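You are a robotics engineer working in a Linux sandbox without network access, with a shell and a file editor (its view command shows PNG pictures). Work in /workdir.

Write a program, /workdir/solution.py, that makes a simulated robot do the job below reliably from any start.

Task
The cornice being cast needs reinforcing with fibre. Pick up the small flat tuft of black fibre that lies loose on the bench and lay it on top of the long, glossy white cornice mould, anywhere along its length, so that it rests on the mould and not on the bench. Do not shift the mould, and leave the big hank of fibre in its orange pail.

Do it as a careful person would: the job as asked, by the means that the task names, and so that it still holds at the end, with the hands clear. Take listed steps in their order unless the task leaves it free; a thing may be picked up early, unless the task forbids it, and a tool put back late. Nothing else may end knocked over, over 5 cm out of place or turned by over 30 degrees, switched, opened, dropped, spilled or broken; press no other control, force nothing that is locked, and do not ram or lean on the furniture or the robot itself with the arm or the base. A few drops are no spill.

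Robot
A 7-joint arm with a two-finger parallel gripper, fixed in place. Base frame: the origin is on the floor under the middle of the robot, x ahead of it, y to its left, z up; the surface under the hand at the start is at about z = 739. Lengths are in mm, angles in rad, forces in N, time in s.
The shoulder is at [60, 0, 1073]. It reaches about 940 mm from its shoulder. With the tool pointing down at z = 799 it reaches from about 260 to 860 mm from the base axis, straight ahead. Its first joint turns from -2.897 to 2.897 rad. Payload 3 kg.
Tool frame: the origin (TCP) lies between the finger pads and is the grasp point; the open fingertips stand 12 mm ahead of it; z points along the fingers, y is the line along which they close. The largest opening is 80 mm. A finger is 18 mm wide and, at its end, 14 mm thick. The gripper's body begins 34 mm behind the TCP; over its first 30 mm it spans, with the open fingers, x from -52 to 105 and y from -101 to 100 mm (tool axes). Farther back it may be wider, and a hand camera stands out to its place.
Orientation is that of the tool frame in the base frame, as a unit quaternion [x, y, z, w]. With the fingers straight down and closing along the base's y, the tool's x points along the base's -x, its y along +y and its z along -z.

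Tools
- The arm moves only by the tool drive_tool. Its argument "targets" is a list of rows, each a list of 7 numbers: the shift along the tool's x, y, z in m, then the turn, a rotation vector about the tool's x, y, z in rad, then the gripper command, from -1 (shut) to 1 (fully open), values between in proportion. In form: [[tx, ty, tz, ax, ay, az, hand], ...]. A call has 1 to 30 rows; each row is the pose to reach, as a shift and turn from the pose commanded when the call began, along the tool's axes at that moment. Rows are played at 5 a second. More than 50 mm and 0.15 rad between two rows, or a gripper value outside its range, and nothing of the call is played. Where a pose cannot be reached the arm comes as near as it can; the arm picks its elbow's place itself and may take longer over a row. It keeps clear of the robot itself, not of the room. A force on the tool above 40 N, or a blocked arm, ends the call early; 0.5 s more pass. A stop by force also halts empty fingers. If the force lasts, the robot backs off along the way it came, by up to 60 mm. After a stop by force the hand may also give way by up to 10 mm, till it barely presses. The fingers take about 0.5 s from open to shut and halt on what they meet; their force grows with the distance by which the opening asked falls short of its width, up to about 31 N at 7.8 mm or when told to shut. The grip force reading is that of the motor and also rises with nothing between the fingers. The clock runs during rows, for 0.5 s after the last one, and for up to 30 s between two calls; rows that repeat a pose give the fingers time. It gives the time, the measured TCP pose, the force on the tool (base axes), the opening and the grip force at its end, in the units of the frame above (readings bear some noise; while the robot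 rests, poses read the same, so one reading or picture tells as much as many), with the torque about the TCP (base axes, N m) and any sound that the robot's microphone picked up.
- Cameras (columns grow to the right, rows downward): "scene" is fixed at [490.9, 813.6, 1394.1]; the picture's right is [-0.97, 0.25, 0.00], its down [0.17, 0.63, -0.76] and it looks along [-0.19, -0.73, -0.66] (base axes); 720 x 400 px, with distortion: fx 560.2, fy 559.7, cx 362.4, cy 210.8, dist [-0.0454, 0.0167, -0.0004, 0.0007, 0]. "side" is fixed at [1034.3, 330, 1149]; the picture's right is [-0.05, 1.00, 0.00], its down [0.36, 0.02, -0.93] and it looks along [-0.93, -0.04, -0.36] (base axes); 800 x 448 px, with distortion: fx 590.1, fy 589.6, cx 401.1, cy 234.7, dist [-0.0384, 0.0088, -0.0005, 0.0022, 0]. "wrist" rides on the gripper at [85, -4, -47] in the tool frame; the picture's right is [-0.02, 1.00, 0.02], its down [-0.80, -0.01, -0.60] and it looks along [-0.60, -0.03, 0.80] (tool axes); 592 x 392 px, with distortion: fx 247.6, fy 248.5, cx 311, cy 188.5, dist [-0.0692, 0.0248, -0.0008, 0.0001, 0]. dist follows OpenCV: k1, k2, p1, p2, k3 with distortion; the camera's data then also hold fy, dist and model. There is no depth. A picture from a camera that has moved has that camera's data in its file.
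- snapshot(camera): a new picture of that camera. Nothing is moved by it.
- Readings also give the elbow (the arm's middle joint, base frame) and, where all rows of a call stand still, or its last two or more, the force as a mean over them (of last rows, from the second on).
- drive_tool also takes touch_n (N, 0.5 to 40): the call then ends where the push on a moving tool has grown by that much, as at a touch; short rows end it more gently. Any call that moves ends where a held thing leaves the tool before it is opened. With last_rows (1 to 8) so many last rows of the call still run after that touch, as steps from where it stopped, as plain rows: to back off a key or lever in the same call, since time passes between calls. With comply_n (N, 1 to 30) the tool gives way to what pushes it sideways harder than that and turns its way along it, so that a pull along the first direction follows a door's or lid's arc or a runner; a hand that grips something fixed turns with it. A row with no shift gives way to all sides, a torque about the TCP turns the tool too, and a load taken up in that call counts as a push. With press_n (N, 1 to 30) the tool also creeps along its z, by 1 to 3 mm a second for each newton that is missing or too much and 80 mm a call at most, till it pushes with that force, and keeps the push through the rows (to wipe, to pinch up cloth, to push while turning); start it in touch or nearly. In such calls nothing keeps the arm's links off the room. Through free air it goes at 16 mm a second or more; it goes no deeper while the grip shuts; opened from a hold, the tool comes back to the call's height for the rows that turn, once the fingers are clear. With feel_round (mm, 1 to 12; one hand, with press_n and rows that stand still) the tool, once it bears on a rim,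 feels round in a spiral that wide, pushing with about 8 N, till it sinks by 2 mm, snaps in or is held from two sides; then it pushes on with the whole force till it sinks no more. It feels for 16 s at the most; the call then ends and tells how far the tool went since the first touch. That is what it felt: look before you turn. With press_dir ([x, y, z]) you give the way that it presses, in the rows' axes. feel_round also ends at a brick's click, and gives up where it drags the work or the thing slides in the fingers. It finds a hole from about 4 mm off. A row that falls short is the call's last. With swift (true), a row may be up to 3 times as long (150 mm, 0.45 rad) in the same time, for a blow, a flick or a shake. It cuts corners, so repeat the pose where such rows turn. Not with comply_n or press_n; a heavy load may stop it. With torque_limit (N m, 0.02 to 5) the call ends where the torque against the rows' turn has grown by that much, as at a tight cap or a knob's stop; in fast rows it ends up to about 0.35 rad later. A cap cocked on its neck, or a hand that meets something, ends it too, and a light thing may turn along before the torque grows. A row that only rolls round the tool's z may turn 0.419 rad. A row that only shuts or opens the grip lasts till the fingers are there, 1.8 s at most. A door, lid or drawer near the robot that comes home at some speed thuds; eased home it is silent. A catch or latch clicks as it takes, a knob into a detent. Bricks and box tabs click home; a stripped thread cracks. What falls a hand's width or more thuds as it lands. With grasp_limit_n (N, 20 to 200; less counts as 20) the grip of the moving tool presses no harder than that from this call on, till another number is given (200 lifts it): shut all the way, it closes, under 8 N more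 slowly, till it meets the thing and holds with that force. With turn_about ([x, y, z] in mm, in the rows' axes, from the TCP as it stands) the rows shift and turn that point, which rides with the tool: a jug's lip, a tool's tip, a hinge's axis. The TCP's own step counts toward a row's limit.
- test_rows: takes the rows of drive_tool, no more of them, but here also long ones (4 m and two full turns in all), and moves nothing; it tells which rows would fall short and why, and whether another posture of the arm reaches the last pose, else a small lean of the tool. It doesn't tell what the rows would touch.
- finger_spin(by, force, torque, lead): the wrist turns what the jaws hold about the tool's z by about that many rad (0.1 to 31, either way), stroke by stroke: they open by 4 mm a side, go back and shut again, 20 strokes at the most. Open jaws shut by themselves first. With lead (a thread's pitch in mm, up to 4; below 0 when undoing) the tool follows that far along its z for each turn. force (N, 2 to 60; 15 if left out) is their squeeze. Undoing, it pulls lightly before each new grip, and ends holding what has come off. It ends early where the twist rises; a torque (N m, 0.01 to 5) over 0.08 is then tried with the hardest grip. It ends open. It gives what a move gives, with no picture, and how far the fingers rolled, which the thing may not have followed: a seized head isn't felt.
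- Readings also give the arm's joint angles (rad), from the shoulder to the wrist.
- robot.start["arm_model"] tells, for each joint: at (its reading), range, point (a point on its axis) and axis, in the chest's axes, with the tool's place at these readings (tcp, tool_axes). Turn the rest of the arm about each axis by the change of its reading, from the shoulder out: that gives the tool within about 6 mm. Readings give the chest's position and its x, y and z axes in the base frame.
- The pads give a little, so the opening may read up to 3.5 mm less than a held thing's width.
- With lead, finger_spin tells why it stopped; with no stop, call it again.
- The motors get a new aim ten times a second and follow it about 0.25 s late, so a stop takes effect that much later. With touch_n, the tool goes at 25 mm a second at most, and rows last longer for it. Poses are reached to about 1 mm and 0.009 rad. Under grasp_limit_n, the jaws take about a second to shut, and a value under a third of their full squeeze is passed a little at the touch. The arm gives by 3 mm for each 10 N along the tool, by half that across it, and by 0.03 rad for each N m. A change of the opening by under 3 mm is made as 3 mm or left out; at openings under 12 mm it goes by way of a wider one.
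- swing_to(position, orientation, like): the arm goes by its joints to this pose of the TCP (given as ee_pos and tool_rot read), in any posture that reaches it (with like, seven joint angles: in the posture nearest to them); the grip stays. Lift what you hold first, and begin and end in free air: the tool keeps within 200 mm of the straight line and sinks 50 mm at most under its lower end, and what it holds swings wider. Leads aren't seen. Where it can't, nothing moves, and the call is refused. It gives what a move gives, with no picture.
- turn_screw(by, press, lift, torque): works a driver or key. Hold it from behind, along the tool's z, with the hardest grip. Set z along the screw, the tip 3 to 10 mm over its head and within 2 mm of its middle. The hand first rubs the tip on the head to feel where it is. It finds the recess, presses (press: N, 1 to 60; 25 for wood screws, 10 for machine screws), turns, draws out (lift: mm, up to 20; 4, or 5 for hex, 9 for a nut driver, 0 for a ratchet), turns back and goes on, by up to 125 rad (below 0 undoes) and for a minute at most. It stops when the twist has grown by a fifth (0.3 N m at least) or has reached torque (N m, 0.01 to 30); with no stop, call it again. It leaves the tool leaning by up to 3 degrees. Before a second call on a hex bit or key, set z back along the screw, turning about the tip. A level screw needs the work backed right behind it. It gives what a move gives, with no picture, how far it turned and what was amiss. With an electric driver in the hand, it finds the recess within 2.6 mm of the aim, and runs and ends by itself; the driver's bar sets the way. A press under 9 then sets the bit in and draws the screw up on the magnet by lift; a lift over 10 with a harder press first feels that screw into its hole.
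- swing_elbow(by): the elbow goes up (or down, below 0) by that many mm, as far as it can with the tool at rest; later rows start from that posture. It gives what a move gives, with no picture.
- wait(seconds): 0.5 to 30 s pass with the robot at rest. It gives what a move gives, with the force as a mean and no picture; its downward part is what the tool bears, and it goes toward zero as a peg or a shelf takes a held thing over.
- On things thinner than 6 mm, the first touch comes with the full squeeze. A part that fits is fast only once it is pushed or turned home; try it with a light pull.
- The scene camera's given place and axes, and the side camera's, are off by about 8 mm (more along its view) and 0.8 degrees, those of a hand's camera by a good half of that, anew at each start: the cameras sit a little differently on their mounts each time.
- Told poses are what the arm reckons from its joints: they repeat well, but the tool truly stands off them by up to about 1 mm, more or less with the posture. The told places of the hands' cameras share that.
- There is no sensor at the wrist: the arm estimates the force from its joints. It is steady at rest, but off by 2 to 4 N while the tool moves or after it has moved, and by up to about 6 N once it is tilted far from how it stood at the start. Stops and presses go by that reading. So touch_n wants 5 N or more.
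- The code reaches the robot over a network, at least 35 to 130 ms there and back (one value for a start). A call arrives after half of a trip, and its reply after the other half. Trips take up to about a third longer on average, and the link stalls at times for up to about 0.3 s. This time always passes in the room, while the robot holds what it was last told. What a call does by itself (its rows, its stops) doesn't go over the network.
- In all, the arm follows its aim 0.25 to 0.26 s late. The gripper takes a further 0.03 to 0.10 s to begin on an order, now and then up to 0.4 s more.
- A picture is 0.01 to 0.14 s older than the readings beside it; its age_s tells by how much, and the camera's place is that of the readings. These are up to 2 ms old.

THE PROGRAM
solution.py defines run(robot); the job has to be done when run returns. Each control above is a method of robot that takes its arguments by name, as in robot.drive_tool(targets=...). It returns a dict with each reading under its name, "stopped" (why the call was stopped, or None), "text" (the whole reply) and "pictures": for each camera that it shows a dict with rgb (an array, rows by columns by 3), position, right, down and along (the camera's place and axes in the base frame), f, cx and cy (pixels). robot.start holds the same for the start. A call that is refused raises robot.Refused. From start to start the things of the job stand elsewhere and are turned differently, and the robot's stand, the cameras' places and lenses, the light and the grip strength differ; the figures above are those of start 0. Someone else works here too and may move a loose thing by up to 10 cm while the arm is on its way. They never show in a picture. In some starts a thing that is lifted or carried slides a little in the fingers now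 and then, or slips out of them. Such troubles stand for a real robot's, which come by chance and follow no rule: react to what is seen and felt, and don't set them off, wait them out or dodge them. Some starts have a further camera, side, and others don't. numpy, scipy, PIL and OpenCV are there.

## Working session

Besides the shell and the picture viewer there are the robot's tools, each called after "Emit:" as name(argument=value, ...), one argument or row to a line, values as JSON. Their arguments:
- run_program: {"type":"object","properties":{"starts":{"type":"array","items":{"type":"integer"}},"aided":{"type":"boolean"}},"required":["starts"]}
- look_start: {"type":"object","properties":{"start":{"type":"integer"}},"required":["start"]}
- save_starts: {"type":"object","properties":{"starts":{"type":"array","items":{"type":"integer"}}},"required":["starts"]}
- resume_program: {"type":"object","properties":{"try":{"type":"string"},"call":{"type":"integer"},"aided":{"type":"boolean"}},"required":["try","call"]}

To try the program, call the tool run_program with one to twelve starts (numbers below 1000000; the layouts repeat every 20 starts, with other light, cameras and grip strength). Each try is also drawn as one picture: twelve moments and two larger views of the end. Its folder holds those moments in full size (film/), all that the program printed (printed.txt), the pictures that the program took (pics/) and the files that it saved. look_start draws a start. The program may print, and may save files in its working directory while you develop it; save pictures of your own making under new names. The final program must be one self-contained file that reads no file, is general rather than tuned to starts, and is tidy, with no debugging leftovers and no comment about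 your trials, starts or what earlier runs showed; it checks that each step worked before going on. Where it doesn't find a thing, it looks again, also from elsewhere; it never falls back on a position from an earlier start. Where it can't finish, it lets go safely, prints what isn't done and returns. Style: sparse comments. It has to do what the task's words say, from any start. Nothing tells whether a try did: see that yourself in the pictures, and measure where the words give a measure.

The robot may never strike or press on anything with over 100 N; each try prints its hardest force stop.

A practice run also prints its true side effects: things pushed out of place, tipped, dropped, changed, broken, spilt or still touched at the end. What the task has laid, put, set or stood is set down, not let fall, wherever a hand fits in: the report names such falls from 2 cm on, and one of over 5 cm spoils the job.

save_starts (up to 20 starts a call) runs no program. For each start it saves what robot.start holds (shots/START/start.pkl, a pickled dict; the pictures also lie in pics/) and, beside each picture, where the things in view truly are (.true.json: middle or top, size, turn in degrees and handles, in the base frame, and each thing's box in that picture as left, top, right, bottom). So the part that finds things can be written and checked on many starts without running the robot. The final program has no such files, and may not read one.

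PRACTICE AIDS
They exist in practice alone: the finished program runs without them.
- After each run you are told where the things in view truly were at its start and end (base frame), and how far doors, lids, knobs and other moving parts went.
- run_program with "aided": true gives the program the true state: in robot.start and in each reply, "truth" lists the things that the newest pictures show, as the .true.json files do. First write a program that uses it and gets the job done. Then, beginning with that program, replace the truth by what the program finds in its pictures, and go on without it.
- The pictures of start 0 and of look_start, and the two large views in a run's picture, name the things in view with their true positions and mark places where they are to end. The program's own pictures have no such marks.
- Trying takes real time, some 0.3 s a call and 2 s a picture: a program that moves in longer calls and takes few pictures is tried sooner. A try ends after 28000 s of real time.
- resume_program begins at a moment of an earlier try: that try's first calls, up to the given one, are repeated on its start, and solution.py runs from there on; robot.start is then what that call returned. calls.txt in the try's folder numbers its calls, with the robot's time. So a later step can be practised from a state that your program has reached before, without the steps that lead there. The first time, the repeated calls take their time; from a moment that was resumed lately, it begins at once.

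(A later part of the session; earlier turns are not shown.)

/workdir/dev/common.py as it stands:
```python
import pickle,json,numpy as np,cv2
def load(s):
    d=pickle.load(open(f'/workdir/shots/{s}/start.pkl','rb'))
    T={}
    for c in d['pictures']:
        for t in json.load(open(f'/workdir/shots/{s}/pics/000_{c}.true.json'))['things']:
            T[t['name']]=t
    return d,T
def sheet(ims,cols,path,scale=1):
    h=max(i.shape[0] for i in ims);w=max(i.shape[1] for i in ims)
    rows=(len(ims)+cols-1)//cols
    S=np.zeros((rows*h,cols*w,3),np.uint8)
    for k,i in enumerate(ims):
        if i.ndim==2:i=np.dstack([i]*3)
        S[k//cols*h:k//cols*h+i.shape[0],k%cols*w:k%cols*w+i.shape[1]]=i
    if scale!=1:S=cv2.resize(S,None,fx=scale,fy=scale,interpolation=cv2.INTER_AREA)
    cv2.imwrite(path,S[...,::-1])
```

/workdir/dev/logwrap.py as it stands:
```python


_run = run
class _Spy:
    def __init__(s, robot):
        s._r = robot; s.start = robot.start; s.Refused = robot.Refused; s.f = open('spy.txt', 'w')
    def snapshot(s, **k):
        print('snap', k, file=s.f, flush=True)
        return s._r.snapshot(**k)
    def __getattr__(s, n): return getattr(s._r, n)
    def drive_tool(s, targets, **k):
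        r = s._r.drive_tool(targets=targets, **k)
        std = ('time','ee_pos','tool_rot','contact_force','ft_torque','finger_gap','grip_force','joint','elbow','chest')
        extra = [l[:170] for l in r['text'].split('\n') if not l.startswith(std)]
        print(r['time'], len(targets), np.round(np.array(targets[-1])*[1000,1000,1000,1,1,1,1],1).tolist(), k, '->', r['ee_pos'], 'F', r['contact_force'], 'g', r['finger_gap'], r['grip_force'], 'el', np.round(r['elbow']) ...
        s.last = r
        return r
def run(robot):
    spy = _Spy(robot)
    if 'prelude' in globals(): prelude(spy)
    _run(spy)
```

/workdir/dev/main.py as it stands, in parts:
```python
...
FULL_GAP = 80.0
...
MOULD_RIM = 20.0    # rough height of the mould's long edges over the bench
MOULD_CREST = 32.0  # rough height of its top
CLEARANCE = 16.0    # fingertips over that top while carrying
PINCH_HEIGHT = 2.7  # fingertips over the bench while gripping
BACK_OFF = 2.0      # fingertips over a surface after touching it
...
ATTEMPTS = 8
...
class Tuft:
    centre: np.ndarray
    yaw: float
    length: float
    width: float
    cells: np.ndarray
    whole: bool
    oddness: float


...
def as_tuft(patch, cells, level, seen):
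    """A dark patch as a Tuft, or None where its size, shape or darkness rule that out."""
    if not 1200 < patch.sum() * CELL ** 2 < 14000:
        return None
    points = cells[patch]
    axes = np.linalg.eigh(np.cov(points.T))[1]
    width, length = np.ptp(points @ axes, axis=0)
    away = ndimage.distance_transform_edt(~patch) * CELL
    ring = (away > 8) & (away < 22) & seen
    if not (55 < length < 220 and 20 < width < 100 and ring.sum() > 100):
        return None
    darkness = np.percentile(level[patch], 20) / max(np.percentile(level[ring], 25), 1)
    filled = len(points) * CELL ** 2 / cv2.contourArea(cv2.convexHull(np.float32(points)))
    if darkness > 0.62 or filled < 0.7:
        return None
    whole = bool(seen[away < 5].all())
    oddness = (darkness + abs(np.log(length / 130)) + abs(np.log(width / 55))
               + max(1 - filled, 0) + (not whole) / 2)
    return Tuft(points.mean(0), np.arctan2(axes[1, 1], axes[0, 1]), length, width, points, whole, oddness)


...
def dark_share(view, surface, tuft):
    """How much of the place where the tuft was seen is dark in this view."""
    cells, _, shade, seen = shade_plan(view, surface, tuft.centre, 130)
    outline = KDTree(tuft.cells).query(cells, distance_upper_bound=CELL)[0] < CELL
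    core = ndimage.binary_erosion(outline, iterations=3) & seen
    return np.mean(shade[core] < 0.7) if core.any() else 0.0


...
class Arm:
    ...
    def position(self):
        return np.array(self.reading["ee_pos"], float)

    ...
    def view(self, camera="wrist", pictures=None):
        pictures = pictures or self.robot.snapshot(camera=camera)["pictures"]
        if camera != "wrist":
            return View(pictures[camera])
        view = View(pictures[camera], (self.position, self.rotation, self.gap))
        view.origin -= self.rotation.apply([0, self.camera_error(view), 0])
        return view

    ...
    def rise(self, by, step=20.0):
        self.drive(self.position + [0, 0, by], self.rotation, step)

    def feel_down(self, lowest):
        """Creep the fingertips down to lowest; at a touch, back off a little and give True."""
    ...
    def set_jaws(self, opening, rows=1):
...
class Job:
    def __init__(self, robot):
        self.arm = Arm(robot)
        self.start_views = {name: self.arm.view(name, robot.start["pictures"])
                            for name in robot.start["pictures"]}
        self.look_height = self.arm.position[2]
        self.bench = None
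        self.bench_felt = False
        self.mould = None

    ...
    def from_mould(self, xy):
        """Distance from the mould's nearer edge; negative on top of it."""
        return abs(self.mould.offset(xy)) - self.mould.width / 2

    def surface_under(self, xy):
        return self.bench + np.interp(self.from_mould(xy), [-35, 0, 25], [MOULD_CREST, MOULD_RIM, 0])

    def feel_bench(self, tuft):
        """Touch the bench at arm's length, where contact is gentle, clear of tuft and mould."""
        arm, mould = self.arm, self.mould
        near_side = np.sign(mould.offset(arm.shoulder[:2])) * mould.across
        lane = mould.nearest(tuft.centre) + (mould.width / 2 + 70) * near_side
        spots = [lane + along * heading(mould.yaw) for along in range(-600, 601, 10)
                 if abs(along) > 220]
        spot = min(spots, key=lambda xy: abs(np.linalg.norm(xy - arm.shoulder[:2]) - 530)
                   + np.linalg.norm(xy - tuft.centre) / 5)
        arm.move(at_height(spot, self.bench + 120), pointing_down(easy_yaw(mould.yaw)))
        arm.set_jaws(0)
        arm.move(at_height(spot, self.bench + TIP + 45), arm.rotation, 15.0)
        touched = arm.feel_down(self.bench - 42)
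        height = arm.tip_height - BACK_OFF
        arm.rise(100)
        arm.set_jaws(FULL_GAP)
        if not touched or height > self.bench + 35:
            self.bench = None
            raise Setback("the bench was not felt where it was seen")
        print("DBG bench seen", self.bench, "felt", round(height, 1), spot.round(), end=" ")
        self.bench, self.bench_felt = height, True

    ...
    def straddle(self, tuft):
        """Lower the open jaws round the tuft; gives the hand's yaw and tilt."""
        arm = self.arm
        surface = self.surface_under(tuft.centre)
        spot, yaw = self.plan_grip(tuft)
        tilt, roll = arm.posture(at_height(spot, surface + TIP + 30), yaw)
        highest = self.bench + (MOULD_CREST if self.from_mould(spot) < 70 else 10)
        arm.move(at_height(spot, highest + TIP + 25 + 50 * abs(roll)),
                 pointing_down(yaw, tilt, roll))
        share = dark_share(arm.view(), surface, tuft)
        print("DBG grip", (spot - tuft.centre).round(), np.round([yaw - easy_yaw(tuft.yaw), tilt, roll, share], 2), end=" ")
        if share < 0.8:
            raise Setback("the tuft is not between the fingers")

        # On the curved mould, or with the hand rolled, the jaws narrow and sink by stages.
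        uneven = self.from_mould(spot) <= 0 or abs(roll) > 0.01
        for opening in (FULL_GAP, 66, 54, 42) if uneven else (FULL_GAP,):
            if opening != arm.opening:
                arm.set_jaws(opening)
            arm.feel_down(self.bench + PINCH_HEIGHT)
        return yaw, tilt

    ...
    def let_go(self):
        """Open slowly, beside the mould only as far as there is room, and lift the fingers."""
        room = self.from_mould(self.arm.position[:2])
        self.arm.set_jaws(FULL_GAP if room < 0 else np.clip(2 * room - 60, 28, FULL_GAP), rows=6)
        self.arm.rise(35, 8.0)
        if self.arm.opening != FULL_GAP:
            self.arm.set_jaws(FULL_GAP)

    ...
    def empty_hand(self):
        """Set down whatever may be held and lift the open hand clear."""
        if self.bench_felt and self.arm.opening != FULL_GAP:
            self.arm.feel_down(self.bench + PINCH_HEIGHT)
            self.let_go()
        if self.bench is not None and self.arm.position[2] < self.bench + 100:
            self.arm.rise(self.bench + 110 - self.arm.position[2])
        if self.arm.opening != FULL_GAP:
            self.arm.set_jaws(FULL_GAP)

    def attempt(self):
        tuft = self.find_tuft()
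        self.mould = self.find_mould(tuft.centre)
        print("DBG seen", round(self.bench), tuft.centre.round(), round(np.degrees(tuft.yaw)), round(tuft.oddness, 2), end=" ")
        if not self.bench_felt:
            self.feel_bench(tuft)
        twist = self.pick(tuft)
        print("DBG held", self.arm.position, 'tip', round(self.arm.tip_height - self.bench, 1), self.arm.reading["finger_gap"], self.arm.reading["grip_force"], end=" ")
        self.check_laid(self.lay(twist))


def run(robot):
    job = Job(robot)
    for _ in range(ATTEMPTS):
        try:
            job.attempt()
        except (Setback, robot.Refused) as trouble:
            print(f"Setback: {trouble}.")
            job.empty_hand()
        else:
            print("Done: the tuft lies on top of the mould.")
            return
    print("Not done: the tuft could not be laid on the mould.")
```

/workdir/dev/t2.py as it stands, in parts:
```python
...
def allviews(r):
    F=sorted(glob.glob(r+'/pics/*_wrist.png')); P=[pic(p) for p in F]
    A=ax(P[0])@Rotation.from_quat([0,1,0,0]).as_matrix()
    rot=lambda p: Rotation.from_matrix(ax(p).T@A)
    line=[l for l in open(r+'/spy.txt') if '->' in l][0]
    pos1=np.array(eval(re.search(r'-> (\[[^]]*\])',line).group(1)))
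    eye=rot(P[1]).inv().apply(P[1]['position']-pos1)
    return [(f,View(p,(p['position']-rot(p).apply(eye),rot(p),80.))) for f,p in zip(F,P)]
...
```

```bash
cd /workdir && for s in 39 31; do grep -n "touch_n" runs/020_start$s/spy.txt | grep -v "a touch in\|passed its" | cut -d: -f1 | while read n; do sed -n "$((n-2)),$((n+1))p" runs/020_start$s/spy.txt | cut -c1-520; done; echo; done
```

```text
392.3 24 [-0.0, 0.1, 9.5, 0.0, 0.0, 0.0, -1.0] {'touch_n': 6, 'last_rows': 1} -> [471.0, 564.6, 841.6] F [0.3, -1.8, 1.2] g 0.0 15.0 el [233.0, 213.0, 1250.0] | None | ['a touch in row 17; it went on from row 24']
393.1 1 [0.4, -7.0, -6.3, -0.0, -0.0, 0.0, -1.0] {} -> [478.1, 563.6, 848.1] F [-1.4, -1.1, 0.7] g 0.0 14.5 el [235.0, 210.0, 1251.0] | None | []
398.5 24 [0.0, -0.0, 9.5, 0.0, 0.0, 0.0, -1.0] {'touch_n': 6, 'last_rows': 1} -> [477.9, 563.1, 840.0] F [0.4, -1.3, 2.0] g 0.0 14.2 el [237.0, 212.0, 1247.0] | stopped in row 24: the force on the tool changed by as much  | ["stopped in row 24: the force on the tool changed by as much as was asked; the commanded pose now lies on the row's line, as far along as the tool got"]
399.3 1 [2.4, 7.9, -7.2, 0.0, 0.0, -0.0, -1.0] {} -> [469.9, 562.2, 846.2] F [1.7, -0.2, 1.3] g 0.0 14.7 el [232.0, 209.0, 1255.0] | None | []

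195.7 24 [-0.0, -0.0, 9.5, 0.0, 0.0, 0.0, -1.0] {'touch_n': 6, 'last_rows': 1} -> [336.8, 567.5, 798.2] F [0.0, -0.5, -1.0] g 0.0 20.4 el [219.0, 207.0, 1269.0] | None | ['a touch in row 20; it went on from row 24']
196.5 1 [-0.5, 11.7, -6.5, 0.0, -0.0, -0.0, -1.0] {} -> [324.7, 566.7, 805.6] F [0.8, -0.9, -0.4] g 0.0 20.3 el [214.0, 204.0, 1276.0] | None | []
201.8 24 [0.1, -0.0, 9.5, 0.0, 0.0, 0.0, -1.0] {'touch_n': 6, 'last_rows': 1} -> [324.3, 566.9, 796.7] F [0.3, 0.4, 0.5] g 0.0 19.8 el [216.0, 207.0, 1271.0] | stopped in row 24: the force on the tool changed by as much  | ["stopped in row 24: the force on the tool changed by as much as was asked; the commanded pose now lies on the row's line, as far along as the tool got"]
202.7 1 [9.2, -10.6, -6.1, 0.0, 0.0, 0.0, -1.0] {} -> [336.0, 559.2, 802.7] F [-0.3, -0.2, -1.9] g 0.0 20.6 el [217.0, 202.0, 1276.0] | None | []
```

```bash
cd /workdir && python3 - <<'E'
s=open('/workdir/dev/main.py').read()
def rep(a,b):
    global s
    assert s.count(a)==1,(a,s.count(a))
    s=s.replace(a,b)
rep("PINCH_HEIGHT = 2.7","PINCH_HEIGHT = 3.2")
rep("        self.bench_felt = False\n","")
rep("def feel_bench(self, tuft):","def feel_bench(self, tuft, reach):")
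rep("arm.shoulder[:2]) - 530)","arm.shoulder[:2]) - reach)")
rep("self.bench, self.bench_felt = height, True","self.bench = height")
rep('''        if self.bench_felt and self.arm.opening != FULL_GAP:
            self.arm.feel_down(self.bench + PINCH_HEIGHT)
            self.let_go()
        if self.bench is not None and self.arm.position[2] < self.bench + 100:
            self.arm.rise(self.bench + 110 - self.arm.position[2])
        if self.arm.opening != FULL_GAP:
            self.arm.set_jaws(FULL_GAP)
''','''        if self.bench is None or self.mould is None:
            return
        if self.arm.opening != FULL_GAP:
            self.arm.feel_down(self.bench + PINCH_HEIGHT)
            self.let_go()
        if self.arm.position[2] < self.bench + 100:
            self.arm.rise(self.bench + 125 - self.arm.position[2])
''')
rep("def attempt(self):","def attempt(self, number):")
rep('''        if not self.bench_felt:
            self.feel_bench(tuft)
''','''        self.feel_bench(tuft, reach=540 + 15 * number)
''')
rep('''    for _ in range(ATTEMPTS):
        try:
            job.attempt()''','''    for number in range(ATTEMPTS):
        try:
            job.attempt(number)''')
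rep('''    return Tuft(points.mean(0), np.arctan2(axes[1, 1], axes[0, 1]), length, width, points, whole, oddness)
''','''    return Tuft(points.mean(0), np.arctan2(axes[1, 1], axes[0, 1]), points, whole, oddness)
''')
rep('''    length: float
    width: float
    cells''','''    cells''')
rep('''        return self.bench + np.interp(self.from_mould(xy), [-35, 0, 25], [MOULD_CREST, MOULD_RIM, 0])
''','''        rise = np.interp(self.from_mould(xy), [-35, 0, 25], [MOULD_CREST, MOULD_RIM, 0])
        return self.bench + rise
''')
open('/workdir/dev/main.py','w').write(s)
E
grep -v 'print("DBG' dev/main.py > solution.py && python3 - <<'E'
s=open('/workdir/solution.py').read()
a='''        share = dark_share(arm.view(), surface, tuft)
        if share < 0.8:
'''
assert a in s
open('/workdir/solution.py','w').write(s.replace(a,'''        if dark_share(arm.view(), surface, tuft) < 0.8:
'''))
E
python3 -c "import solution"; awk 'length>100' solution.py; wc -l solution.py; sed -n '1,/^class Job/p' solution.py
```

```text
600 solution.py
"""Lay the loose tuft of black fibre on top of the white cornice mould."""
from dataclasses import dataclass

import cv2
import numpy as np
from scipy import ndimage
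from scipy.spatial import KDTree
from scipy.spatial.transform import Rotation

TIP = 12.0          # fingertips ahead of the TCP, mm
FULL_GAP = 80.0
CELL = 2.0          # mm per cell of a plan view
TUFT_MIDDLE = 8.0   # height of the tuft's outline over what it lies on
MOULD_RIM = 20.0    # rough height of the mould's long edges over the bench
MOULD_CREST = 32.0  # rough height of its top
CLEARANCE = 16.0    # fingertips over that top while carrying
PINCH_HEIGHT = 3.2  # fingertips over the bench while gripping
BACK_OFF = 2.0      # fingertips over a surface after touching it
CREEP = 0.5         # mm a row while feeling for one
WORK_NEAR, WORK_FAR = 190.0, 850.0
MAX_ROWS = 30
ATTEMPTS = 8
STILL = (0.0, 0.0, 0.0)


class Setback(Exception):
    """A step did not work."""


def heading(angle):
    return np.array([np.cos(angle), np.sin(angle)])


def at_height(xy, z):
    xy = np.asarray(xy, float)
    return np.concatenate([xy, np.full(xy.shape[:-1] + (1,), z)], -1)


class View:
    """A picture with its camera; hand is (position, rotation, gap) for the wrist camera."""

    def __init__(self, picture, hand=None):
        self.rgb = np.asarray(picture["rgb"], np.float32)
        self.origin = np.array(picture["position"], float)
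        self.axes = np.array([picture[k] for k in ("right", "down", "along")], float)
        self.focal = np.array([picture["f"], picture.get("fy", picture["f"])])
        self.middle = np.array([picture["cx"], picture["cy"]])
        self.dist = np.array(picture.get("dist", np.zeros(5)), float)
        self.hand = hand

    def project(self, points):
        """Pixels of base-frame points, and which of them are in sight."""
        local = (points - self.origin) @ self.axes.T
        depth = np.maximum(local[..., 2], 1.0)
        x, y = local[..., 0] / depth, local[..., 1] / depth
        r2 = x * x + y * y
        k1, k2, p1, p2, k3 = self.dist
        gain = 1 + r2 * (k1 + r2 * (k2 + r2 * k3))
        bent = np.stack([x * gain + 2 * p1 * x * y + p2 * (r2 + 2 * x * x),
                         y * gain + 2 * p2 * x * y + p1 * (r2 + 2 * y * y)], -1)
        pixels = bent * self.focal + self.middle
        last = np.array(self.rgb.shape[1::-1]) - 1
        seen = (local[..., 2] > 20) & (r2 < 3) & ((pixels >= 0) & (pixels <= last)).all(-1)
        if self.hand is not None:
            seen &= ~self.behind_hand(points)
        return np.clip(pixels, 0, last).astype(np.float32), seen

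    def behind_hand(self, points):
        position, rotation, gap = self.hand
        eye = (self.origin - position) @ rotation.as_matrix()
        rays = (points - self.origin) @ rotation.as_matrix()
        # Where each line of sight crosses the plane of the fingers.
        cross = eye + rays * (eye[0] / np.maximum(-rays[..., :1], 1e-3))
        beside = np.abs(cross[..., 1]) > gap / 2 - 9
        return (cross[..., 2] < -20) | (beside & (cross[..., 2] < 28))

    def sample(self, points):
        pixels, seen = self.project(points)
        return cv2.remap(self.rgb, pixels, None, cv2.INTER_LINEAR), seen


def grid(centre, half):
    steps = np.arange(-half, half + 1, CELL)
    return np.stack(np.meshgrid(steps, steps, indexing="ij"), -1) + centre[:2]


def smooth(values, seen, sigma_mm):
    def blur(image):
        return cv2.GaussianBlur(image.astype(np.float32), (0, 0), sigma_mm / CELL)
    return blur(values * seen) / np.maximum(blur(seen), 1e-3)


def match_height(first, second, centre, low, high):
    """Height of the level surface round centre whose pattern agrees in two views."""
    cells = grid(centre, 110)

    def pattern(view, z):
        rgb, seen = view.sample(at_height(cells, z))
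        level = np.log(rgb.mean(-1) + 5)
        return np.tanh((smooth(level, seen, 2) - smooth(level, seen, 10)) / 0.05), seen

    def agreement(z):
        (a, seen_a), (b, seen_b) = pattern(first, z), pattern(second, z)
        both = seen_a & seen_b
        return np.corrcoef(a[both], b[both])[0, 1] if both.mean() > 0.3 else 0.0

    rough = max(np.arange(low, high, 6.0), key=agreement)
    best = max(np.arange(rough - 5, rough + 6), key=agreement)
    return best if agreement(best) > 0.4 else None


@dataclass
class Tuft:
    centre: np.ndarray
    yaw: float
    cells: np.ndarray
    whole: bool
    oddness: float


def shade_plan(view, surface, centre, half):
    """Plan view: cells, brightness, brightness against the surroundings, and what is in sight."""
    cells = grid(centre, half)
    rgb, seen = view.sample(at_height(cells, surface + TUFT_MIDDLE))
    level = smooth(rgb.max(-1), seen, 2.5) * seen
    ground = cv2.morphologyEx(level, cv2.MORPH_CLOSE, np.ones((45, 45), np.uint8))
    return cells, level, level / np.maximum(ground, 1), seen


def as_tuft(patch, cells, level, seen):
    """A dark patch as a Tuft, or None where its size, shape or darkness rule that out."""
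    if not 1200 < patch.sum() * CELL ** 2 < 14000:
        return None
    points = cells[patch]
    axes = np.linalg.eigh(np.cov(points.T))[1]
    width, length = np.ptp(points @ axes, axis=0)
    away = ndimage.distance_transform_edt(~patch) * CELL
    ring = (away > 8) & (away < 22) & seen
    if not (55 < length < 220 and 20 < width < 100 and ring.sum() > 100):
        return None
    darkness = np.percentile(level[patch], 20) / max(np.percentile(level[ring], 25), 1)
    filled = len(points) * CELL ** 2 / cv2.contourArea(cv2.convexHull(np.float32(points)))
    if darkness > 0.62 or filled < 0.7:
        return None
    whole = bool(seen[away < 5].all())
    oddness = (darkness + abs(np.log(length / 130)) + abs(np.log(width / 55))
               + max(1 - filled, 0) + (not whole) / 2)
    return Tuft(points.mean(0), np.arctan2(axes[1, 1], axes[0, 1]), points, whole, oddness)


def see_tuft(view, surface, centre, half):
    """The dark patch round centre that is most like the tuft, or None."""
    cells, level, shade, seen = shade_plan(view, surface, centre, half)
    found = []
    # The stricter cuts part the tuft from shadows and from dark things behind it.
    for darker_than, neck, doubt in ((0.62, 2, 0.0), (0.52, 4, 0.15), (0.56, 9, 0.25)):
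        dark = ndimage.binary_fill_holes(seen & (shade < darker_than))
        labels, _ = ndimage.label(ndimage.binary_opening(dark, iterations=neck))
        for number, box in enumerate(ndimage.find_objects(labels), 1):
            box = tuple(slice(max(s.start - 12, 0), s.stop + 12) for s in box)
            tuft = as_tuft(labels[box] == number, cells[box], level[box], seen[box])
            if tuft and WORK_NEAR < tuft.centre[0] < WORK_FAR:
                tuft.oddness += doubt
                found.append(tuft)
    return min(found, default=None,
               key=lambda tuft: tuft.oddness + np.linalg.norm(tuft.centre - centre) / (2 * half))


def dark_share(view, surface, tuft):
    """How much of the place where the tuft was seen is dark in this view."""
    cells, _, shade, seen = shade_plan(view, surface, tuft.centre, 130)
    outline = KDTree(tuft.cells).query(cells, distance_upper_bound=CELL)[0] < CELL
    core = ndimage.binary_erosion(outline, iterations=3) & seen
    return np.mean(shade[core] < 0.7) if core.any() else 0.0


@dataclass
class Mould:
    point: np.ndarray
    yaw: float
    width: float

    @property
    def across(self):
        return heading(self.yaw - np.pi / 2)

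    def offset(self, xy):
        return (xy - self.point) @ self.across

    def nearest(self, xy):
        return xy - self.offset(xy) * self.across


def see_mould(view, bench, centre, half):
    """The straight band that is whiter than both of its sides, or None."""
    cells = grid(centre, half)
    rgb, seen = view.sample(at_height(cells, bench + MOULD_RIM))
    inner = ndimage.binary_erosion(seen, iterations=4)
    if inner.sum() < 3000:
        return None
    white = np.log(smooth(rgb[..., 2], seen, 2) + 10)
    points, values = cells[inner] - centre[:2], white[inner]
    slopes = np.tanh(np.stack(np.gradient(white), -1)[inner] / 0.1)

    def lanes(yaw):
        return np.rint((points @ heading(yaw - np.pi / 2) + 1.5 * half) / CELL).astype(int)

    def straightness(yaw):
        return np.square(np.bincount(lanes(yaw), slopes @ heading(yaw - np.pi / 2))).sum()

    yaw = max(np.radians(np.arange(0.75, 180, 1.5)), key=straightness)
    yaw = max(yaw + np.radians(np.arange(-1.4, 1.5, 0.2)), key=straightness)
    lane = lanes(yaw)
    full = np.flatnonzero(np.bincount(lane) * CELL > 120)
    if len(full) < 60:
        return None
    profile = np.full(lane.max() + 1, np.nan)
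    profile[full] = ndimage.median(values, lane, full)

    best, band = 0.12, None
    for a in range(full[0] + 8, full[-1]):
        for b in range(a + int(85 / CELL), min(a + int(150 / CELL), full[-1] - 8)):
            rise = profile[a:a + 8].mean() - profile[a - 8:a].mean()
            fall = profile[b - 8:b].mean() - profile[b:b + 8].mean()
            if not (rise > 0.04 and fall > 0.04):
                continue
            dullness = np.nanmax(profile) - profile[a + 6:b - 6].mean()
            score = 2 * np.sqrt(min(rise, 0.5) * min(fall, 0.5)) - dullness
            if score > best:
                best, band = score, (a, b)
    if band is None:
        return None
    middle = (sum(band) - 1) / 2 * CELL - 1.5 * half
    return Mould(centre[:2] + middle * heading(yaw - np.pi / 2), yaw, (band[1] - band[0]) * CELL)


def pointing_down(yaw, tilt=0.0, roll=0.0):
    """Jaws closing across the heading yaw; tilt raises the camera and keeps the jaws level."""
    return Rotation.from_euler("ZYX", [yaw, np.pi + tilt, roll])


def easy_yaw(yaw):
    """Of the two headings along a line, the one that suits the wrist's range."""
    return (yaw + 0.35) % np.pi - 0.35


class Arm:
    def __init__(self, robot):
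        self.robot = robot
        self.reading = robot.start
        self.opening = FULL_GAP
        self.jaw_profile = 0.0  # brightest seen so far along the line through the pads
        model = robot.start["arm_model"]
        joints = np.array(model["point"])
        self.shoulder = robot.start["chest position"] + joints[1]
        wrist, tool_z = joints[5] - model["tcp"], np.array(model["axis"][6])
        self.wrist_back = abs(wrist @ tool_z)
        self.wrist_aside = np.linalg.norm(np.cross(wrist, tool_z))

    @property
    def position(self):
        return np.array(self.reading["ee_pos"], float)

    @property
    def rotation(self):
        return Rotation.from_quat(self.reading["tool_rot"])

    @property
    def gap(self):
        return float(np.clip(self.reading["finger_gap"], 0, FULL_GAP))

    @property
    def holding(self):
        return self.opening == 0 and self.gap > 2

    @property
    def tip_height(self):
        """Height of the fingers' lowest corner."""
        slopes = np.abs(self.rotation.as_matrix()[2])
        return self.position[2] - slopes @ [9, self.gap / 2 + 14, TIP]

    def view(self, camera="wrist", pictures=None):
        pictures = pictures or self.robot.snapshot(camera=camera)["pictures"]
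        if camera != "wrist":
            return View(pictures[camera])
        view = View(pictures[camera], (self.position, self.rotation, self.gap))
        view.origin -= self.rotation.apply([0, self.camera_error(view), 0])
        return view

    def camera_error(self, view):
        """How far to one side the open jaws' black pads appear in the wrist pictures."""
        span = np.arange(-55, 55.1, 0.5)
        y, z = np.meshgrid(span, np.arange(-10, 16))
        plane = self.position + np.stack([0 * y, y, z], -1) @ self.rotation.as_matrix().T
        if self.opening == FULL_GAP:
            level = cv2.blur(view.sample(plane)[0].max(-1), (3, 3)).min(0)
            self.jaw_profile = np.maximum(self.jaw_profile, level)
        slope = np.gradient(np.log(self.jaw_profile + 20))
        left, right = span[np.argmax(slope * (span < -20))], span[np.argmin(slope * (span > 20))]
        return np.clip((left + right) / 2, -12, 12) if 62 < right - left < 88 else 0.0

    def posture(self, position, yaw, least_tilt=0.0):
        """The least lean (tilt, roll) that keeps the elbow from folding up fully."""
        def cost(lean):
            shoulder = pointing_down(yaw, *lean).inv().apply(self.shoulder - position)
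            span = np.hypot(np.hypot(*shoulder[:2]) - self.wrist_aside,
                            shoulder[2] + self.wrist_back)
            return lean[0] + 5 * abs(lean[1]) + max(210 - span, 0) / 10
        return min(((tilt, roll) for tilt in np.arange(least_tilt, 0.61, 0.05)
                    for roll in np.linspace(-0.25, 0.25, 11)), key=cost)

    def play(self, steps, **options):
        """Run rows given as (shift in the base frame, turn in the tool frame, opening)."""
        to_tool = self.rotation.inv()
        rows = [np.r_[to_tool.apply(shift) / 1000, turn, 2 * gap / FULL_GAP - 1].tolist()
                for shift, turn, gap in steps]
        self.reading = self.robot.drive_tool(targets=rows, **options)
        return self.reading["stopped"]

    def drive(self, position, rotation, step):
        """Go straight toward a pose, step mm a row, as far as the arm gets."""
        for _ in range(4):
            shift = position - self.position
            turn = (self.rotation.inv() * rotation).as_rotvec()
            count = int(max(np.linalg.norm(shift) / step, np.linalg.norm(turn) / 0.13)) + 1
            parts = np.arange(1, count + 1)[:MAX_ROWS] / count
            stopped = self.play([(part * shift, part * turn, self.opening) for part in parts])
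            if stopped or count <= MAX_ROWS:
                return

    def move(self, position, rotation, step=40.0):
        self.drive(position, rotation, step)
        if np.linalg.norm(self.position - position) > 10:
            raise Setback(f"the hand did not arrive ({self.reading['stopped'] or 'out of reach'})")

    def rise(self, by, step=20.0):
        self.drive(self.position + [0, 0, by], self.rotation, step)

    def feel_down(self, lowest):
        """Creep the fingertips down to lowest; at a touch, back off a little and give True."""
        calls = int(np.ceil((self.tip_height - lowest) / (CREEP * (MAX_ROWS - 1))))
        for left in range(calls, 0, -1):
            way = max((self.tip_height - lowest) / left, CREEP)
            count = min(int(np.ceil(way / CREEP)), MAX_ROWS - 1)
            depths = (*np.linspace(0, way, count + 1)[1:], way - BACK_OFF)
            stopped = self.play([([0, 0, -depth], STILL, self.opening) for depth in depths],
                                touch_n=6, last_rows=1)
            if stopped and "force" in stopped:
                self.rise(BACK_OFF)
                return True
            if "a touch in row" in self.reading["text"]:
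                return True
        self.rise(max(lowest - self.tip_height, -2 * BACK_OFF), CREEP)
        return False

    def set_jaws(self, opening, rows=1):
        for _ in range(3):
            gaps = np.linspace(self.gap, opening, rows + 1)[1:]
            stopped = self.play([(STILL, STILL, gap) for gap in (*gaps, opening)], grasp_limit_n=20)
            if not stopped or "force" not in stopped:
                self.opening = opening
                return
            # A fingertip has caught on the ground.
            self.opening = self.gap
            self.rise(BACK_OFF)


class Job:
```

Emit:
run_program(
  starts=[1040,2761,5302,7183,9404,12925,20466,33147,41288,57009],
)

```text
start 1040: the program ran to its end; ended at 97 s after 35 calls; force stops 0; side effects: none; picture: runs/021_start1040/film.png
truly, at the start (base frame, mm): tuft of black fibre middle [370.0, 176.0, 746.0]; front cornice mould middle [534.0, 367.0, 754.0], turned -87.0 degrees
truly, at the end (base frame, mm): tuft of black fibre middle [538.0, 184.0, 775.0]; front cornice mould middle [534.0, 367.0, 754.0], turned -87.0 degrees
Done: the tuft lies on top of the mould.

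start 2761: the program ran to its end; ended at 90 s after 33 calls; force stops 0; side effects: none; picture: runs/021_start2761/film.png
truly, at the start (base frame, mm): tuft of black fibre middle [392.0, -62.0, 779.0]; front cornice mould middle [551.0, 148.0, 788.0], turned -84.0 degrees
truly, at the end (base frame, mm): tuft of black fibre middle [571.0, -42.0, 810.0]; front cornice mould middle [551.0, 148.0, 788.0], turned -84.0 degrees
Done: the tuft lies on top of the mould.

start 5302: the program ran to its end; ended at 83 s after 33 calls; force stops 0; side effects: none; picture: runs/021_start5302/film.png
truly, at the start (base frame, mm): tuft of black fibre middle [378.0, 80.0, 764.0]; front cornice mould middle [559.0, 271.0, 773.0], turned -90.0 degrees
truly, at the end (base frame, mm): tuft of black fibre middle [561.0, 81.0, 795.0]; front cornice mould middle [559.0, 271.0, 773.0], turned -90.0 degrees
Done: the tuft lies on top of the mould.

start 7183: the program ran to its end; ended at 90 s after 34 calls; force stops 0; side effects: none; picture: runs/021_start7183/film.png
truly, at the start (base frame, mm): tuft of black fibre middle [417.0, 90.0, 750.0]; front cornice mould middle [604.0, 260.0, 759.0], turned -94.0 degrees
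truly, at the end (base frame, mm): tuft of black fibre middle [585.0, 77.0, 780.0]; front cornice mould middle [604.0, 260.0, 759.0], turned -94.0 degrees
Done: the tuft lies on top of the mould.

start 9404: the program ran to its end; ended at 92 s after 34 calls; force stops 0; side effects: none; picture: runs/021_start9404/film.png
truly, at the start (base frame, mm): tuft of black fibre middle [336.0, 131.0, 758.0]; front cornice mould middle [496.0, 329.0, 767.0], turned -85.0 degrees
truly, at the end (base frame, mm): tuft of black fibre middle [505.0, 147.0, 788.0]; front cornice mould middle [496.0, 329.0, 767.0], turned -85.0 degrees
Done: the tuft lies on top of the mould.

start 12925: the program ran to its end; ended at 83 s after 33 calls; force stops 0; side effects: none; picture: runs/021_start12925/film.png
truly, at the start (base frame, mm): tuft of black fibre middle [371.0, 112.0, 860.0]; front cornice mould middle [586.0, 309.0, 870.0], turned -94.0 degrees
truly, at the end (base frame, mm): tuft of black fibre middle [568.0, 100.0, 894.0]; front cornice mould middle [586.0, 309.0, 870.0], turned -94.0 degrees
Done: the tuft lies on top of the mould.

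start 20466: the program ran to its end; ended at 91 s after 34 calls; force stops 0; side effects: none; picture: runs/021_start20466/film.png
truly, at the start (base frame, mm): tuft of black fibre middle [351.0, 104.0, 756.0]; front cornice mould middle [509.0, 307.0, 764.0], turned -84.0 degrees
truly, at the end (base frame, mm): tuft of black fibre middle [522.0, 123.0, 786.0]; front cornice mould middle [509.0, 307.0, 764.0], turned -84.0 degrees
Done: the tuft lies on top of the mould.

start 33147: the program ran to its end; ended at 99 s after 35 calls; force stops 0; side effects: none; picture: runs/021_start33147/film.png
truly, at the start (base frame, mm): tuft of black fibre middle [352.0, 147.0, 861.0]; front cornice mould middle [530.0, 413.0, 871.0], turned -84.0 degrees
truly, at the end (base frame, mm): tuft of black fibre middle [545.0, 167.0, 896.0]; front cornice mould middle [530.0, 413.0, 871.0], turned -84.0 degrees
Done: the tuft lies on top of the mould.

start 41288: the program ran to its end; ended at 89 s after 34 calls; force stops 0; side effects: none; picture: runs/021_start41288/film.png
truly, at the start (base frame, mm): tuft of black fibre middle [347.0, 137.0, 879.0]; front cornice mould middle [523.0, 375.0, 889.0], turned -83.0 degrees
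truly, at the end (base frame, mm): tuft of black fibre middle [546.0, 161.0, 913.0]; front cornice mould middle [523.0, 375.0, 889.0], turned -83.0 degrees
Done: the tuft lies on top of the mould.

start 57009: the program ran to its end; ended at 92 s after 34 calls; force stops 0; side effects: none; picture: runs/021_start57009/film.png
truly, at the start (base frame, mm): tuft of black fibre middle [365.0, 155.0, 752.0]; front cornice mould middle [525.0, 358.0, 760.0], turned -85.0 degrees
truly, at the end (base frame, mm): tuft of black fibre middle [542.0, 172.0, 782.0]; front cornice mould middle [525.0, 358.0, 760.0], turned -85.0 degrees
Done: the tuft lies on top of the mould.
```

Emit:
run_program(
  starts=[64510,78231,105972,213353,340814,456795,587116,692437,811658,934279],
)

```text
start 64510: the program ran to its end; ended at 93 s after 34 calls; force stops 0; side effects: none; picture: runs/022_start64510/film.png
truly, at the start (base frame, mm): tuft of black fibre middle [347.0, 77.0, 762.0]; front cornice mould middle [542.0, 242.0, 771.0], turned -96.0 degrees
truly, at the end (base frame, mm): tuft of black fibre middle [518.0, 58.0, 792.0]; front cornice mould middle [542.0, 242.0, 771.0], turned -96.0 degrees
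Done: the tuft lies on top of the mould.

start 78231: the program ran to its end; ended at 84 s after 34 calls; force stops 0; side effects: none; picture: runs/022_start78231/film.png
truly, at the start (base frame, mm): tuft of black fibre middle [321.0, 151.0, 792.0]; front cornice mould middle [482.0, 364.0, 801.0], turned -84.0 degrees
truly, at the end (base frame, mm): tuft of black fibre middle [498.0, 172.0, 823.0]; front cornice mould middle [482.0, 364.0, 801.0], turned -84.0 degrees
Done: the tuft lies on top of the mould.

start 105972: the program ran to its end; ended at 100 s after 35 calls; force stops 0; side effects: none; picture: runs/022_start105972/film.png
truly, at the start (base frame, mm): tuft of black fibre middle [380.0, 141.0, 778.0]; front cornice mould middle [554.0, 335.0, 786.0], turned -88.0 degrees
truly, at the end (base frame, mm): tuft of black fibre middle [555.0, 143.0, 808.0]; front cornice mould middle [554.0, 335.0, 786.0], turned -88.0 degrees
Done: the tuft lies on top of the mould.

start 213353: the program ran to its end; ended at 91 s after 34 calls; force stops 0; side effects: none; picture: runs/022_start213353/film.png
truly, at the start (base frame, mm): tuft of black fibre middle [362.0, 22.0, 829.0]; front cornice mould middle [557.0, 230.0, 838.0], turned -90.0 degrees
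truly, at the end (base frame, mm): tuft of black fibre middle [559.0, 22.0, 862.0]; front cornice mould middle [557.0, 230.0, 838.0], turned -90.0 degrees
Done: the tuft lies on top of the mould.

start 340814: the program ran to its end; ended at 92 s after 34 calls; force stops 0; side effects: none; picture: runs/022_start340814/film.png
truly, at the start (base frame, mm): tuft of black fibre middle [367.0, 115.0, 782.0]; front cornice mould middle [568.0, 286.0, 791.0], turned -96.0 degrees
truly, at the end (base frame, mm): tuft of black fibre middle [540.0, 98.0, 813.0]; front cornice mould middle [568.0, 286.0, 791.0], turned -96.0 degrees
Done: the tuft lies on top of the mould.

start 456795: the program ran to its end; ended at 88 s after 34 calls; force stops 0; side effects: none; picture: runs/022_start456795/film.png
truly, at the start (base frame, mm): tuft of black fibre middle [356.0, 68.0, 837.0]; front cornice mould middle [571.0, 252.0, 847.0], turned -96.0 degrees
truly, at the end (base frame, mm): tuft of black fibre middle [554.0, 46.0, 870.0]; front cornice mould middle [571.0, 252.0, 847.0], turned -96.0 degrees
Done: the tuft lies on top of the mould.

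start 587116: the program ran to its end; ended at 94 s after 34 calls; force stops 0; side effects: none; picture: runs/022_start587116/film.png
truly, at the start (base frame, mm): tuft of black fibre middle [351.0, 157.0, 747.0]; front cornice mould middle [510.0, 358.0, 756.0], turned -85.0 degrees
truly, at the end (base frame, mm): tuft of black fibre middle [527.0, 173.0, 777.0]; front cornice mould middle [510.0, 358.0, 756.0], turned -85.0 degrees
Done: the tuft lies on top of the mould.

start 692437: the program ran to its end; ended at 90 s after 34 calls; force stops 0; side effects: none; picture: runs/022_start692437/film.png
truly, at the start (base frame, mm): tuft of black fibre middle [356.0, 151.0, 829.0]; front cornice mould middle [543.0, 365.0, 838.0], turned -88.0 degrees
truly, at the end (base frame, mm): tuft of black fibre middle [547.0, 161.0, 862.0]; front cornice mould middle [543.0, 365.0, 838.0], turned -88.0 degrees
Done: the tuft lies on top of the mould.

start 811658: the program ran to its end; ended at 90 s after 34 calls; force stops 0; side effects: none; picture: runs/022_start811658/film.png
truly, at the start (base frame, mm): tuft of black fibre middle [356.0, 26.0, 844.0]; front cornice mould middle [551.0, 239.0, 854.0], turned -89.0 degrees
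truly, at the end (base frame, mm): tuft of black fibre middle [546.0, 31.0, 878.0]; front cornice mould middle [551.0, 239.0, 854.0], turned -89.0 degrees
Done: the tuft lies on top of the mould.

start 934279: the program ran to its end; ended at 90 s after 34 calls; force stops 0; side effects: none; picture: runs/022_start934279/film.png
truly, at the start (base frame, mm): tuft of black fibre middle [356.0, 98.0, 835.0]; front cornice mould middle [573.0, 280.0, 844.0], turned -97.0 degrees
truly, at the end (base frame, mm): tuft of black fibre middle [549.0, 77.0, 868.0]; front cornice mould middle [573.0, 280.0, 844.0], turned -97.0 degrees
Done: the tuft lies on top of the mould.
```

View /workdir/runs/021_start33147/film.png

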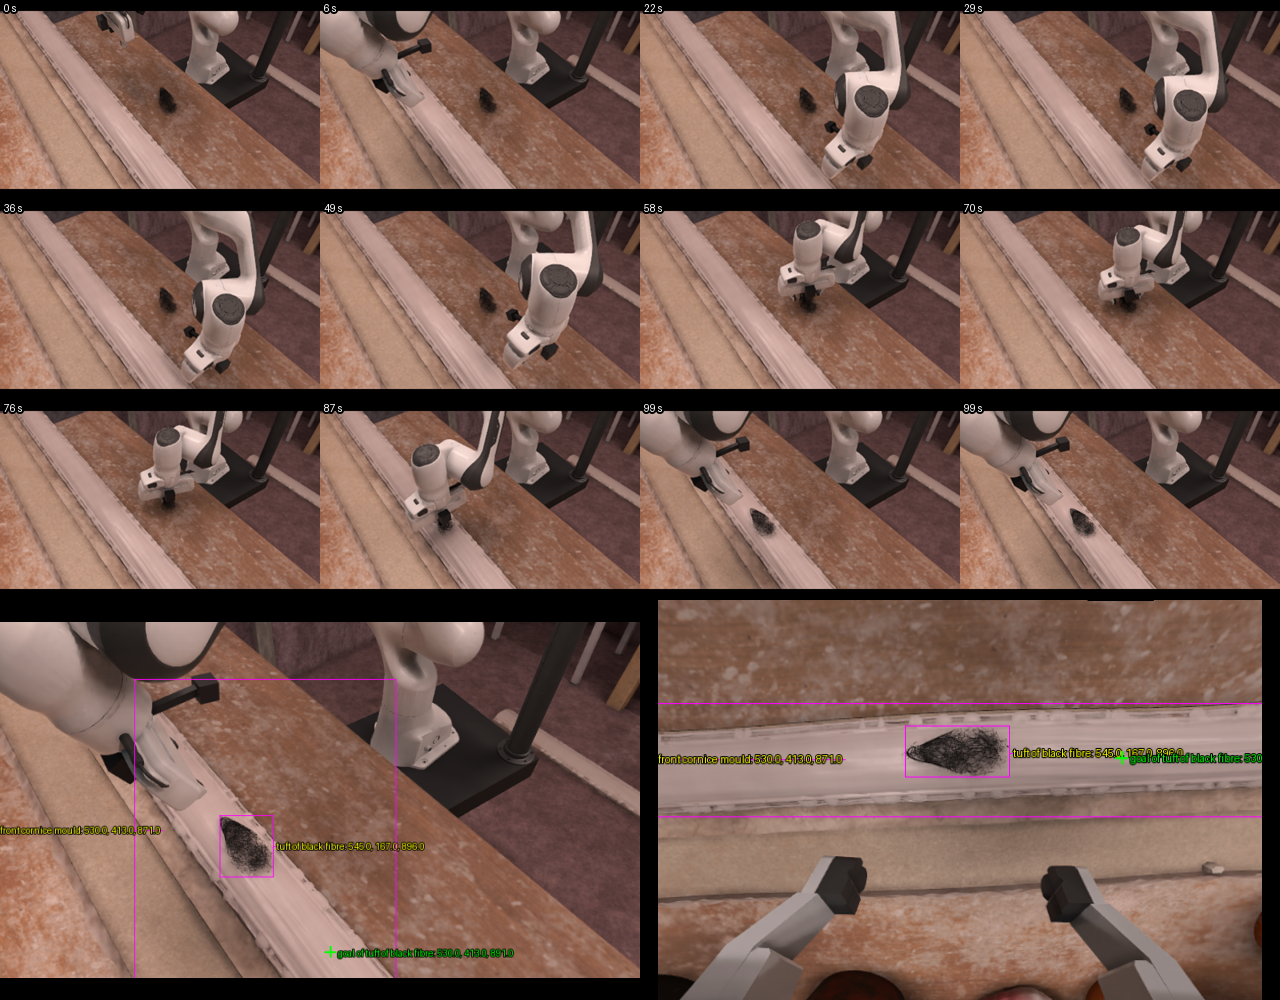

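```bash
cd /workdir && cp solution.py dev/final.py && cat > dev/v.py <<'E'
import sys,glob; sys.path.insert(0,'dev')
from common import *
ims=[]
for r in sorted(glob.glob('runs/021_*')+glob.glob('runs/022_*')):
    im=cv2.imread(sorted(glob.glob(r+'/pics/*_wrist.png'))[-1])[...,::-1].copy()
    cv2.putText(im,r.split('start')[1],(10,35),0,1.1,(255,255,0),2); ims.append(im)
sheet(ims,5,'dev/ends.png',.55)
E
python3 dev/v.py; cat dev/final.py dev/logwrap.py dev/stage.py > solution.py; echo "CASES='wall lean far near2 ramp'.split()" >> solution.py
```

```text
(no output)
```

View /workdir/dev/ends.png

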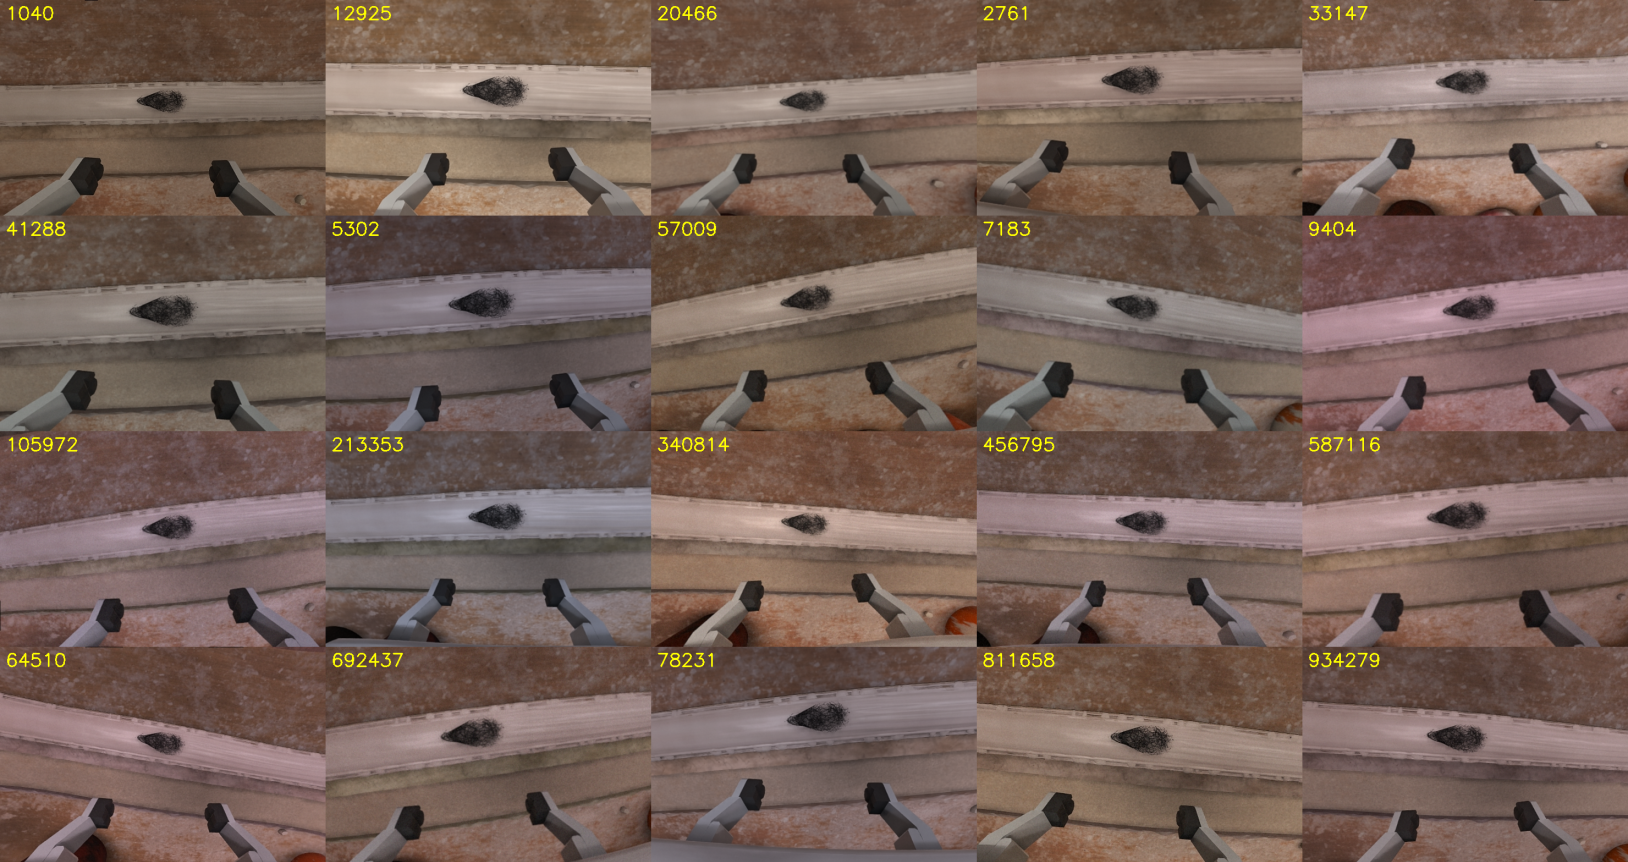

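Emit:
run_program(
  starts=[26,38],
  aided=true,
)

```text
start 26: the program ran to its end; ended at 1648 s after 631 calls; force stops 0; side effects: none; picture: runs/023_start26/film.png
truly, at the start (base frame, mm): tuft of black fibre middle [351.0, 104.0, 756.0]; front cornice mould middle [509.0, 307.0, 764.0], turned -84.0 degrees
truly, at the end (base frame, mm): tuft of black fibre middle [521.0, 163.0, 788.0]; front cornice mould middle [509.0, 307.0, 764.0], turned -84.0 degrees
## wall staged [444.0, 125.0] off -84 h 7 top 15
Setback: the jaws shut on nothing.
Done: the tuft lies on top of the mould.
   -> [527.0, 119.0] off -2 h 37 top 45
## lean staged [437.0, 121.0] off -91 h 7 top 15
Done: the tuft lies on top of the mould.
   -> [507.0, 169.0] off -16 h 36 top 46
## far staged [595.0, 125.0] off 67 h 21 top 34
Setback: the jaws shut on nothing.
Setback: the tuft does not lie well on top of the mould.
Setback: the jaws shut on nothing.
Setback: the jaws shut on nothing.
Setback: the tuft slipped out.
Setback: the tuft does not lie well on top of the mould.
Setback: the tuft does not lie well on top of the mould.
Done: the tuft lies on top of the mould.
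   -> [515.0, 253.0] off 0 h 37 top 45
## near2 staged [276.0, 24.0] off -261 h 7 top 15
Done: the tuft lies on top of the mould.
   -> [534.0, 49.0] off -2 h 37 top 45
## ramp staged [437.0, 131.0] off -90 h 16 top 32
Setback: the jaws shut on nothing.
Done: the tuft lies on top of the mould.
   -> [521.0, 163.0] off -3 h 39 top 46

start 38: the program ran to its end; ended at 1801 s after 702 calls; force stops 0; side effects: none; picture: runs/023_start38/film.png
truly, at the start (base frame, mm): tuft of black fibre middle [356.0, 26.0, 844.0]; front cornice mould middle [551.0, 239.0, 854.0], turned -89.0 degrees
truly, at the end (base frame, mm): tuft of black fibre middle [556.0, 81.0, 881.0]; front cornice mould middle [551.0, 239.0, 854.0], turned -89.0 degrees
## wall staged [463.0, 33.0] off -92 h 7 top 17
Setback: the jaws shut on nothing.
Setback: the jaws shut on nothing.
Setback: the tuft does not lie well on top of the mould.
Setback: the jaws shut on nothing.
Setback: the tuft does not lie well on top of the mould.
Done: the tuft lies on top of the mould.
   -> [555.0, 12.0] off 0 h 41 top 51
## lean staged [460.0, 35.0] off -95 h 7 top 17
Setback: the tuft does not lie well on top of the mould.
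Done: the tuft lies on top of the mould.
   -> [553.0, 32.0] off -2 h 41 top 51
## far staged [629.0, 43.0] off 75 h 23 top 38
Setback: the jaws shut on nothing.
Setback: the jaws shut on nothing.
Done: the tuft lies on top of the mould.
   -> [539.0, 40.0] off -15 h 41 top 52
## near2 staged [272.0, -60.0] off -284 h 7 top 17
Done: the tuft lies on top of the mould.
   -> [557.0, -78.0] off 0 h 41 top 51
## ramp staged [469.0, 39.0] off -85 h 22 top 41
Setback: the jaws shut on nothing.
Setback: the jaws shut on nothing.
Setback: the jaws shut on nothing.
Done: the tuft lies on top of the mould.
   -> [556.0, 81.0] off 2 h 44 top 51
```

```bash
cd /workdir && cp dev/final.py solution.py && grep -n "DBG\|open(\|truth\|print(" solution.py; tail -32 solution.py
```

```text
595:            print(f"Setback: {trouble}.")
598:            print("Done: the tuft lies on top of the mould.")
600:    print("Not done: the tuft could not be laid on the mould.")
            raise Setback("the tuft does not lie well on top of the mould")

    def empty_hand(self):
        """Set down whatever may be held and lift the open hand clear."""
        if self.bench is None or self.mould is None:
            return
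        if self.arm.opening != FULL_GAP:
            self.arm.feel_down(self.bench + PINCH_HEIGHT)
            self.let_go()
        if self.arm.position[2] < self.bench + 100:
            self.arm.rise(self.bench + 125 - self.arm.position[2])

    def attempt(self, number):
        tuft = self.find_tuft()
        self.mould = self.find_mould(tuft.centre)
        self.feel_bench(tuft, reach=540 + 15 * number)
        twist = self.pick(tuft)
        self.check_laid(self.lay(twist))


def run(robot):
    job = Job(robot)
    for number in range(ATTEMPTS):
        try:
            job.attempt(number)
        except (Setback, robot.Refused) as trouble:
            print(f"Setback: {trouble}.")
            job.empty_hand()
        else:
            print("Done: the tuft lies on top of the mould.")
            return
    print("Not done: the tuft could not be laid on the mould.")
```

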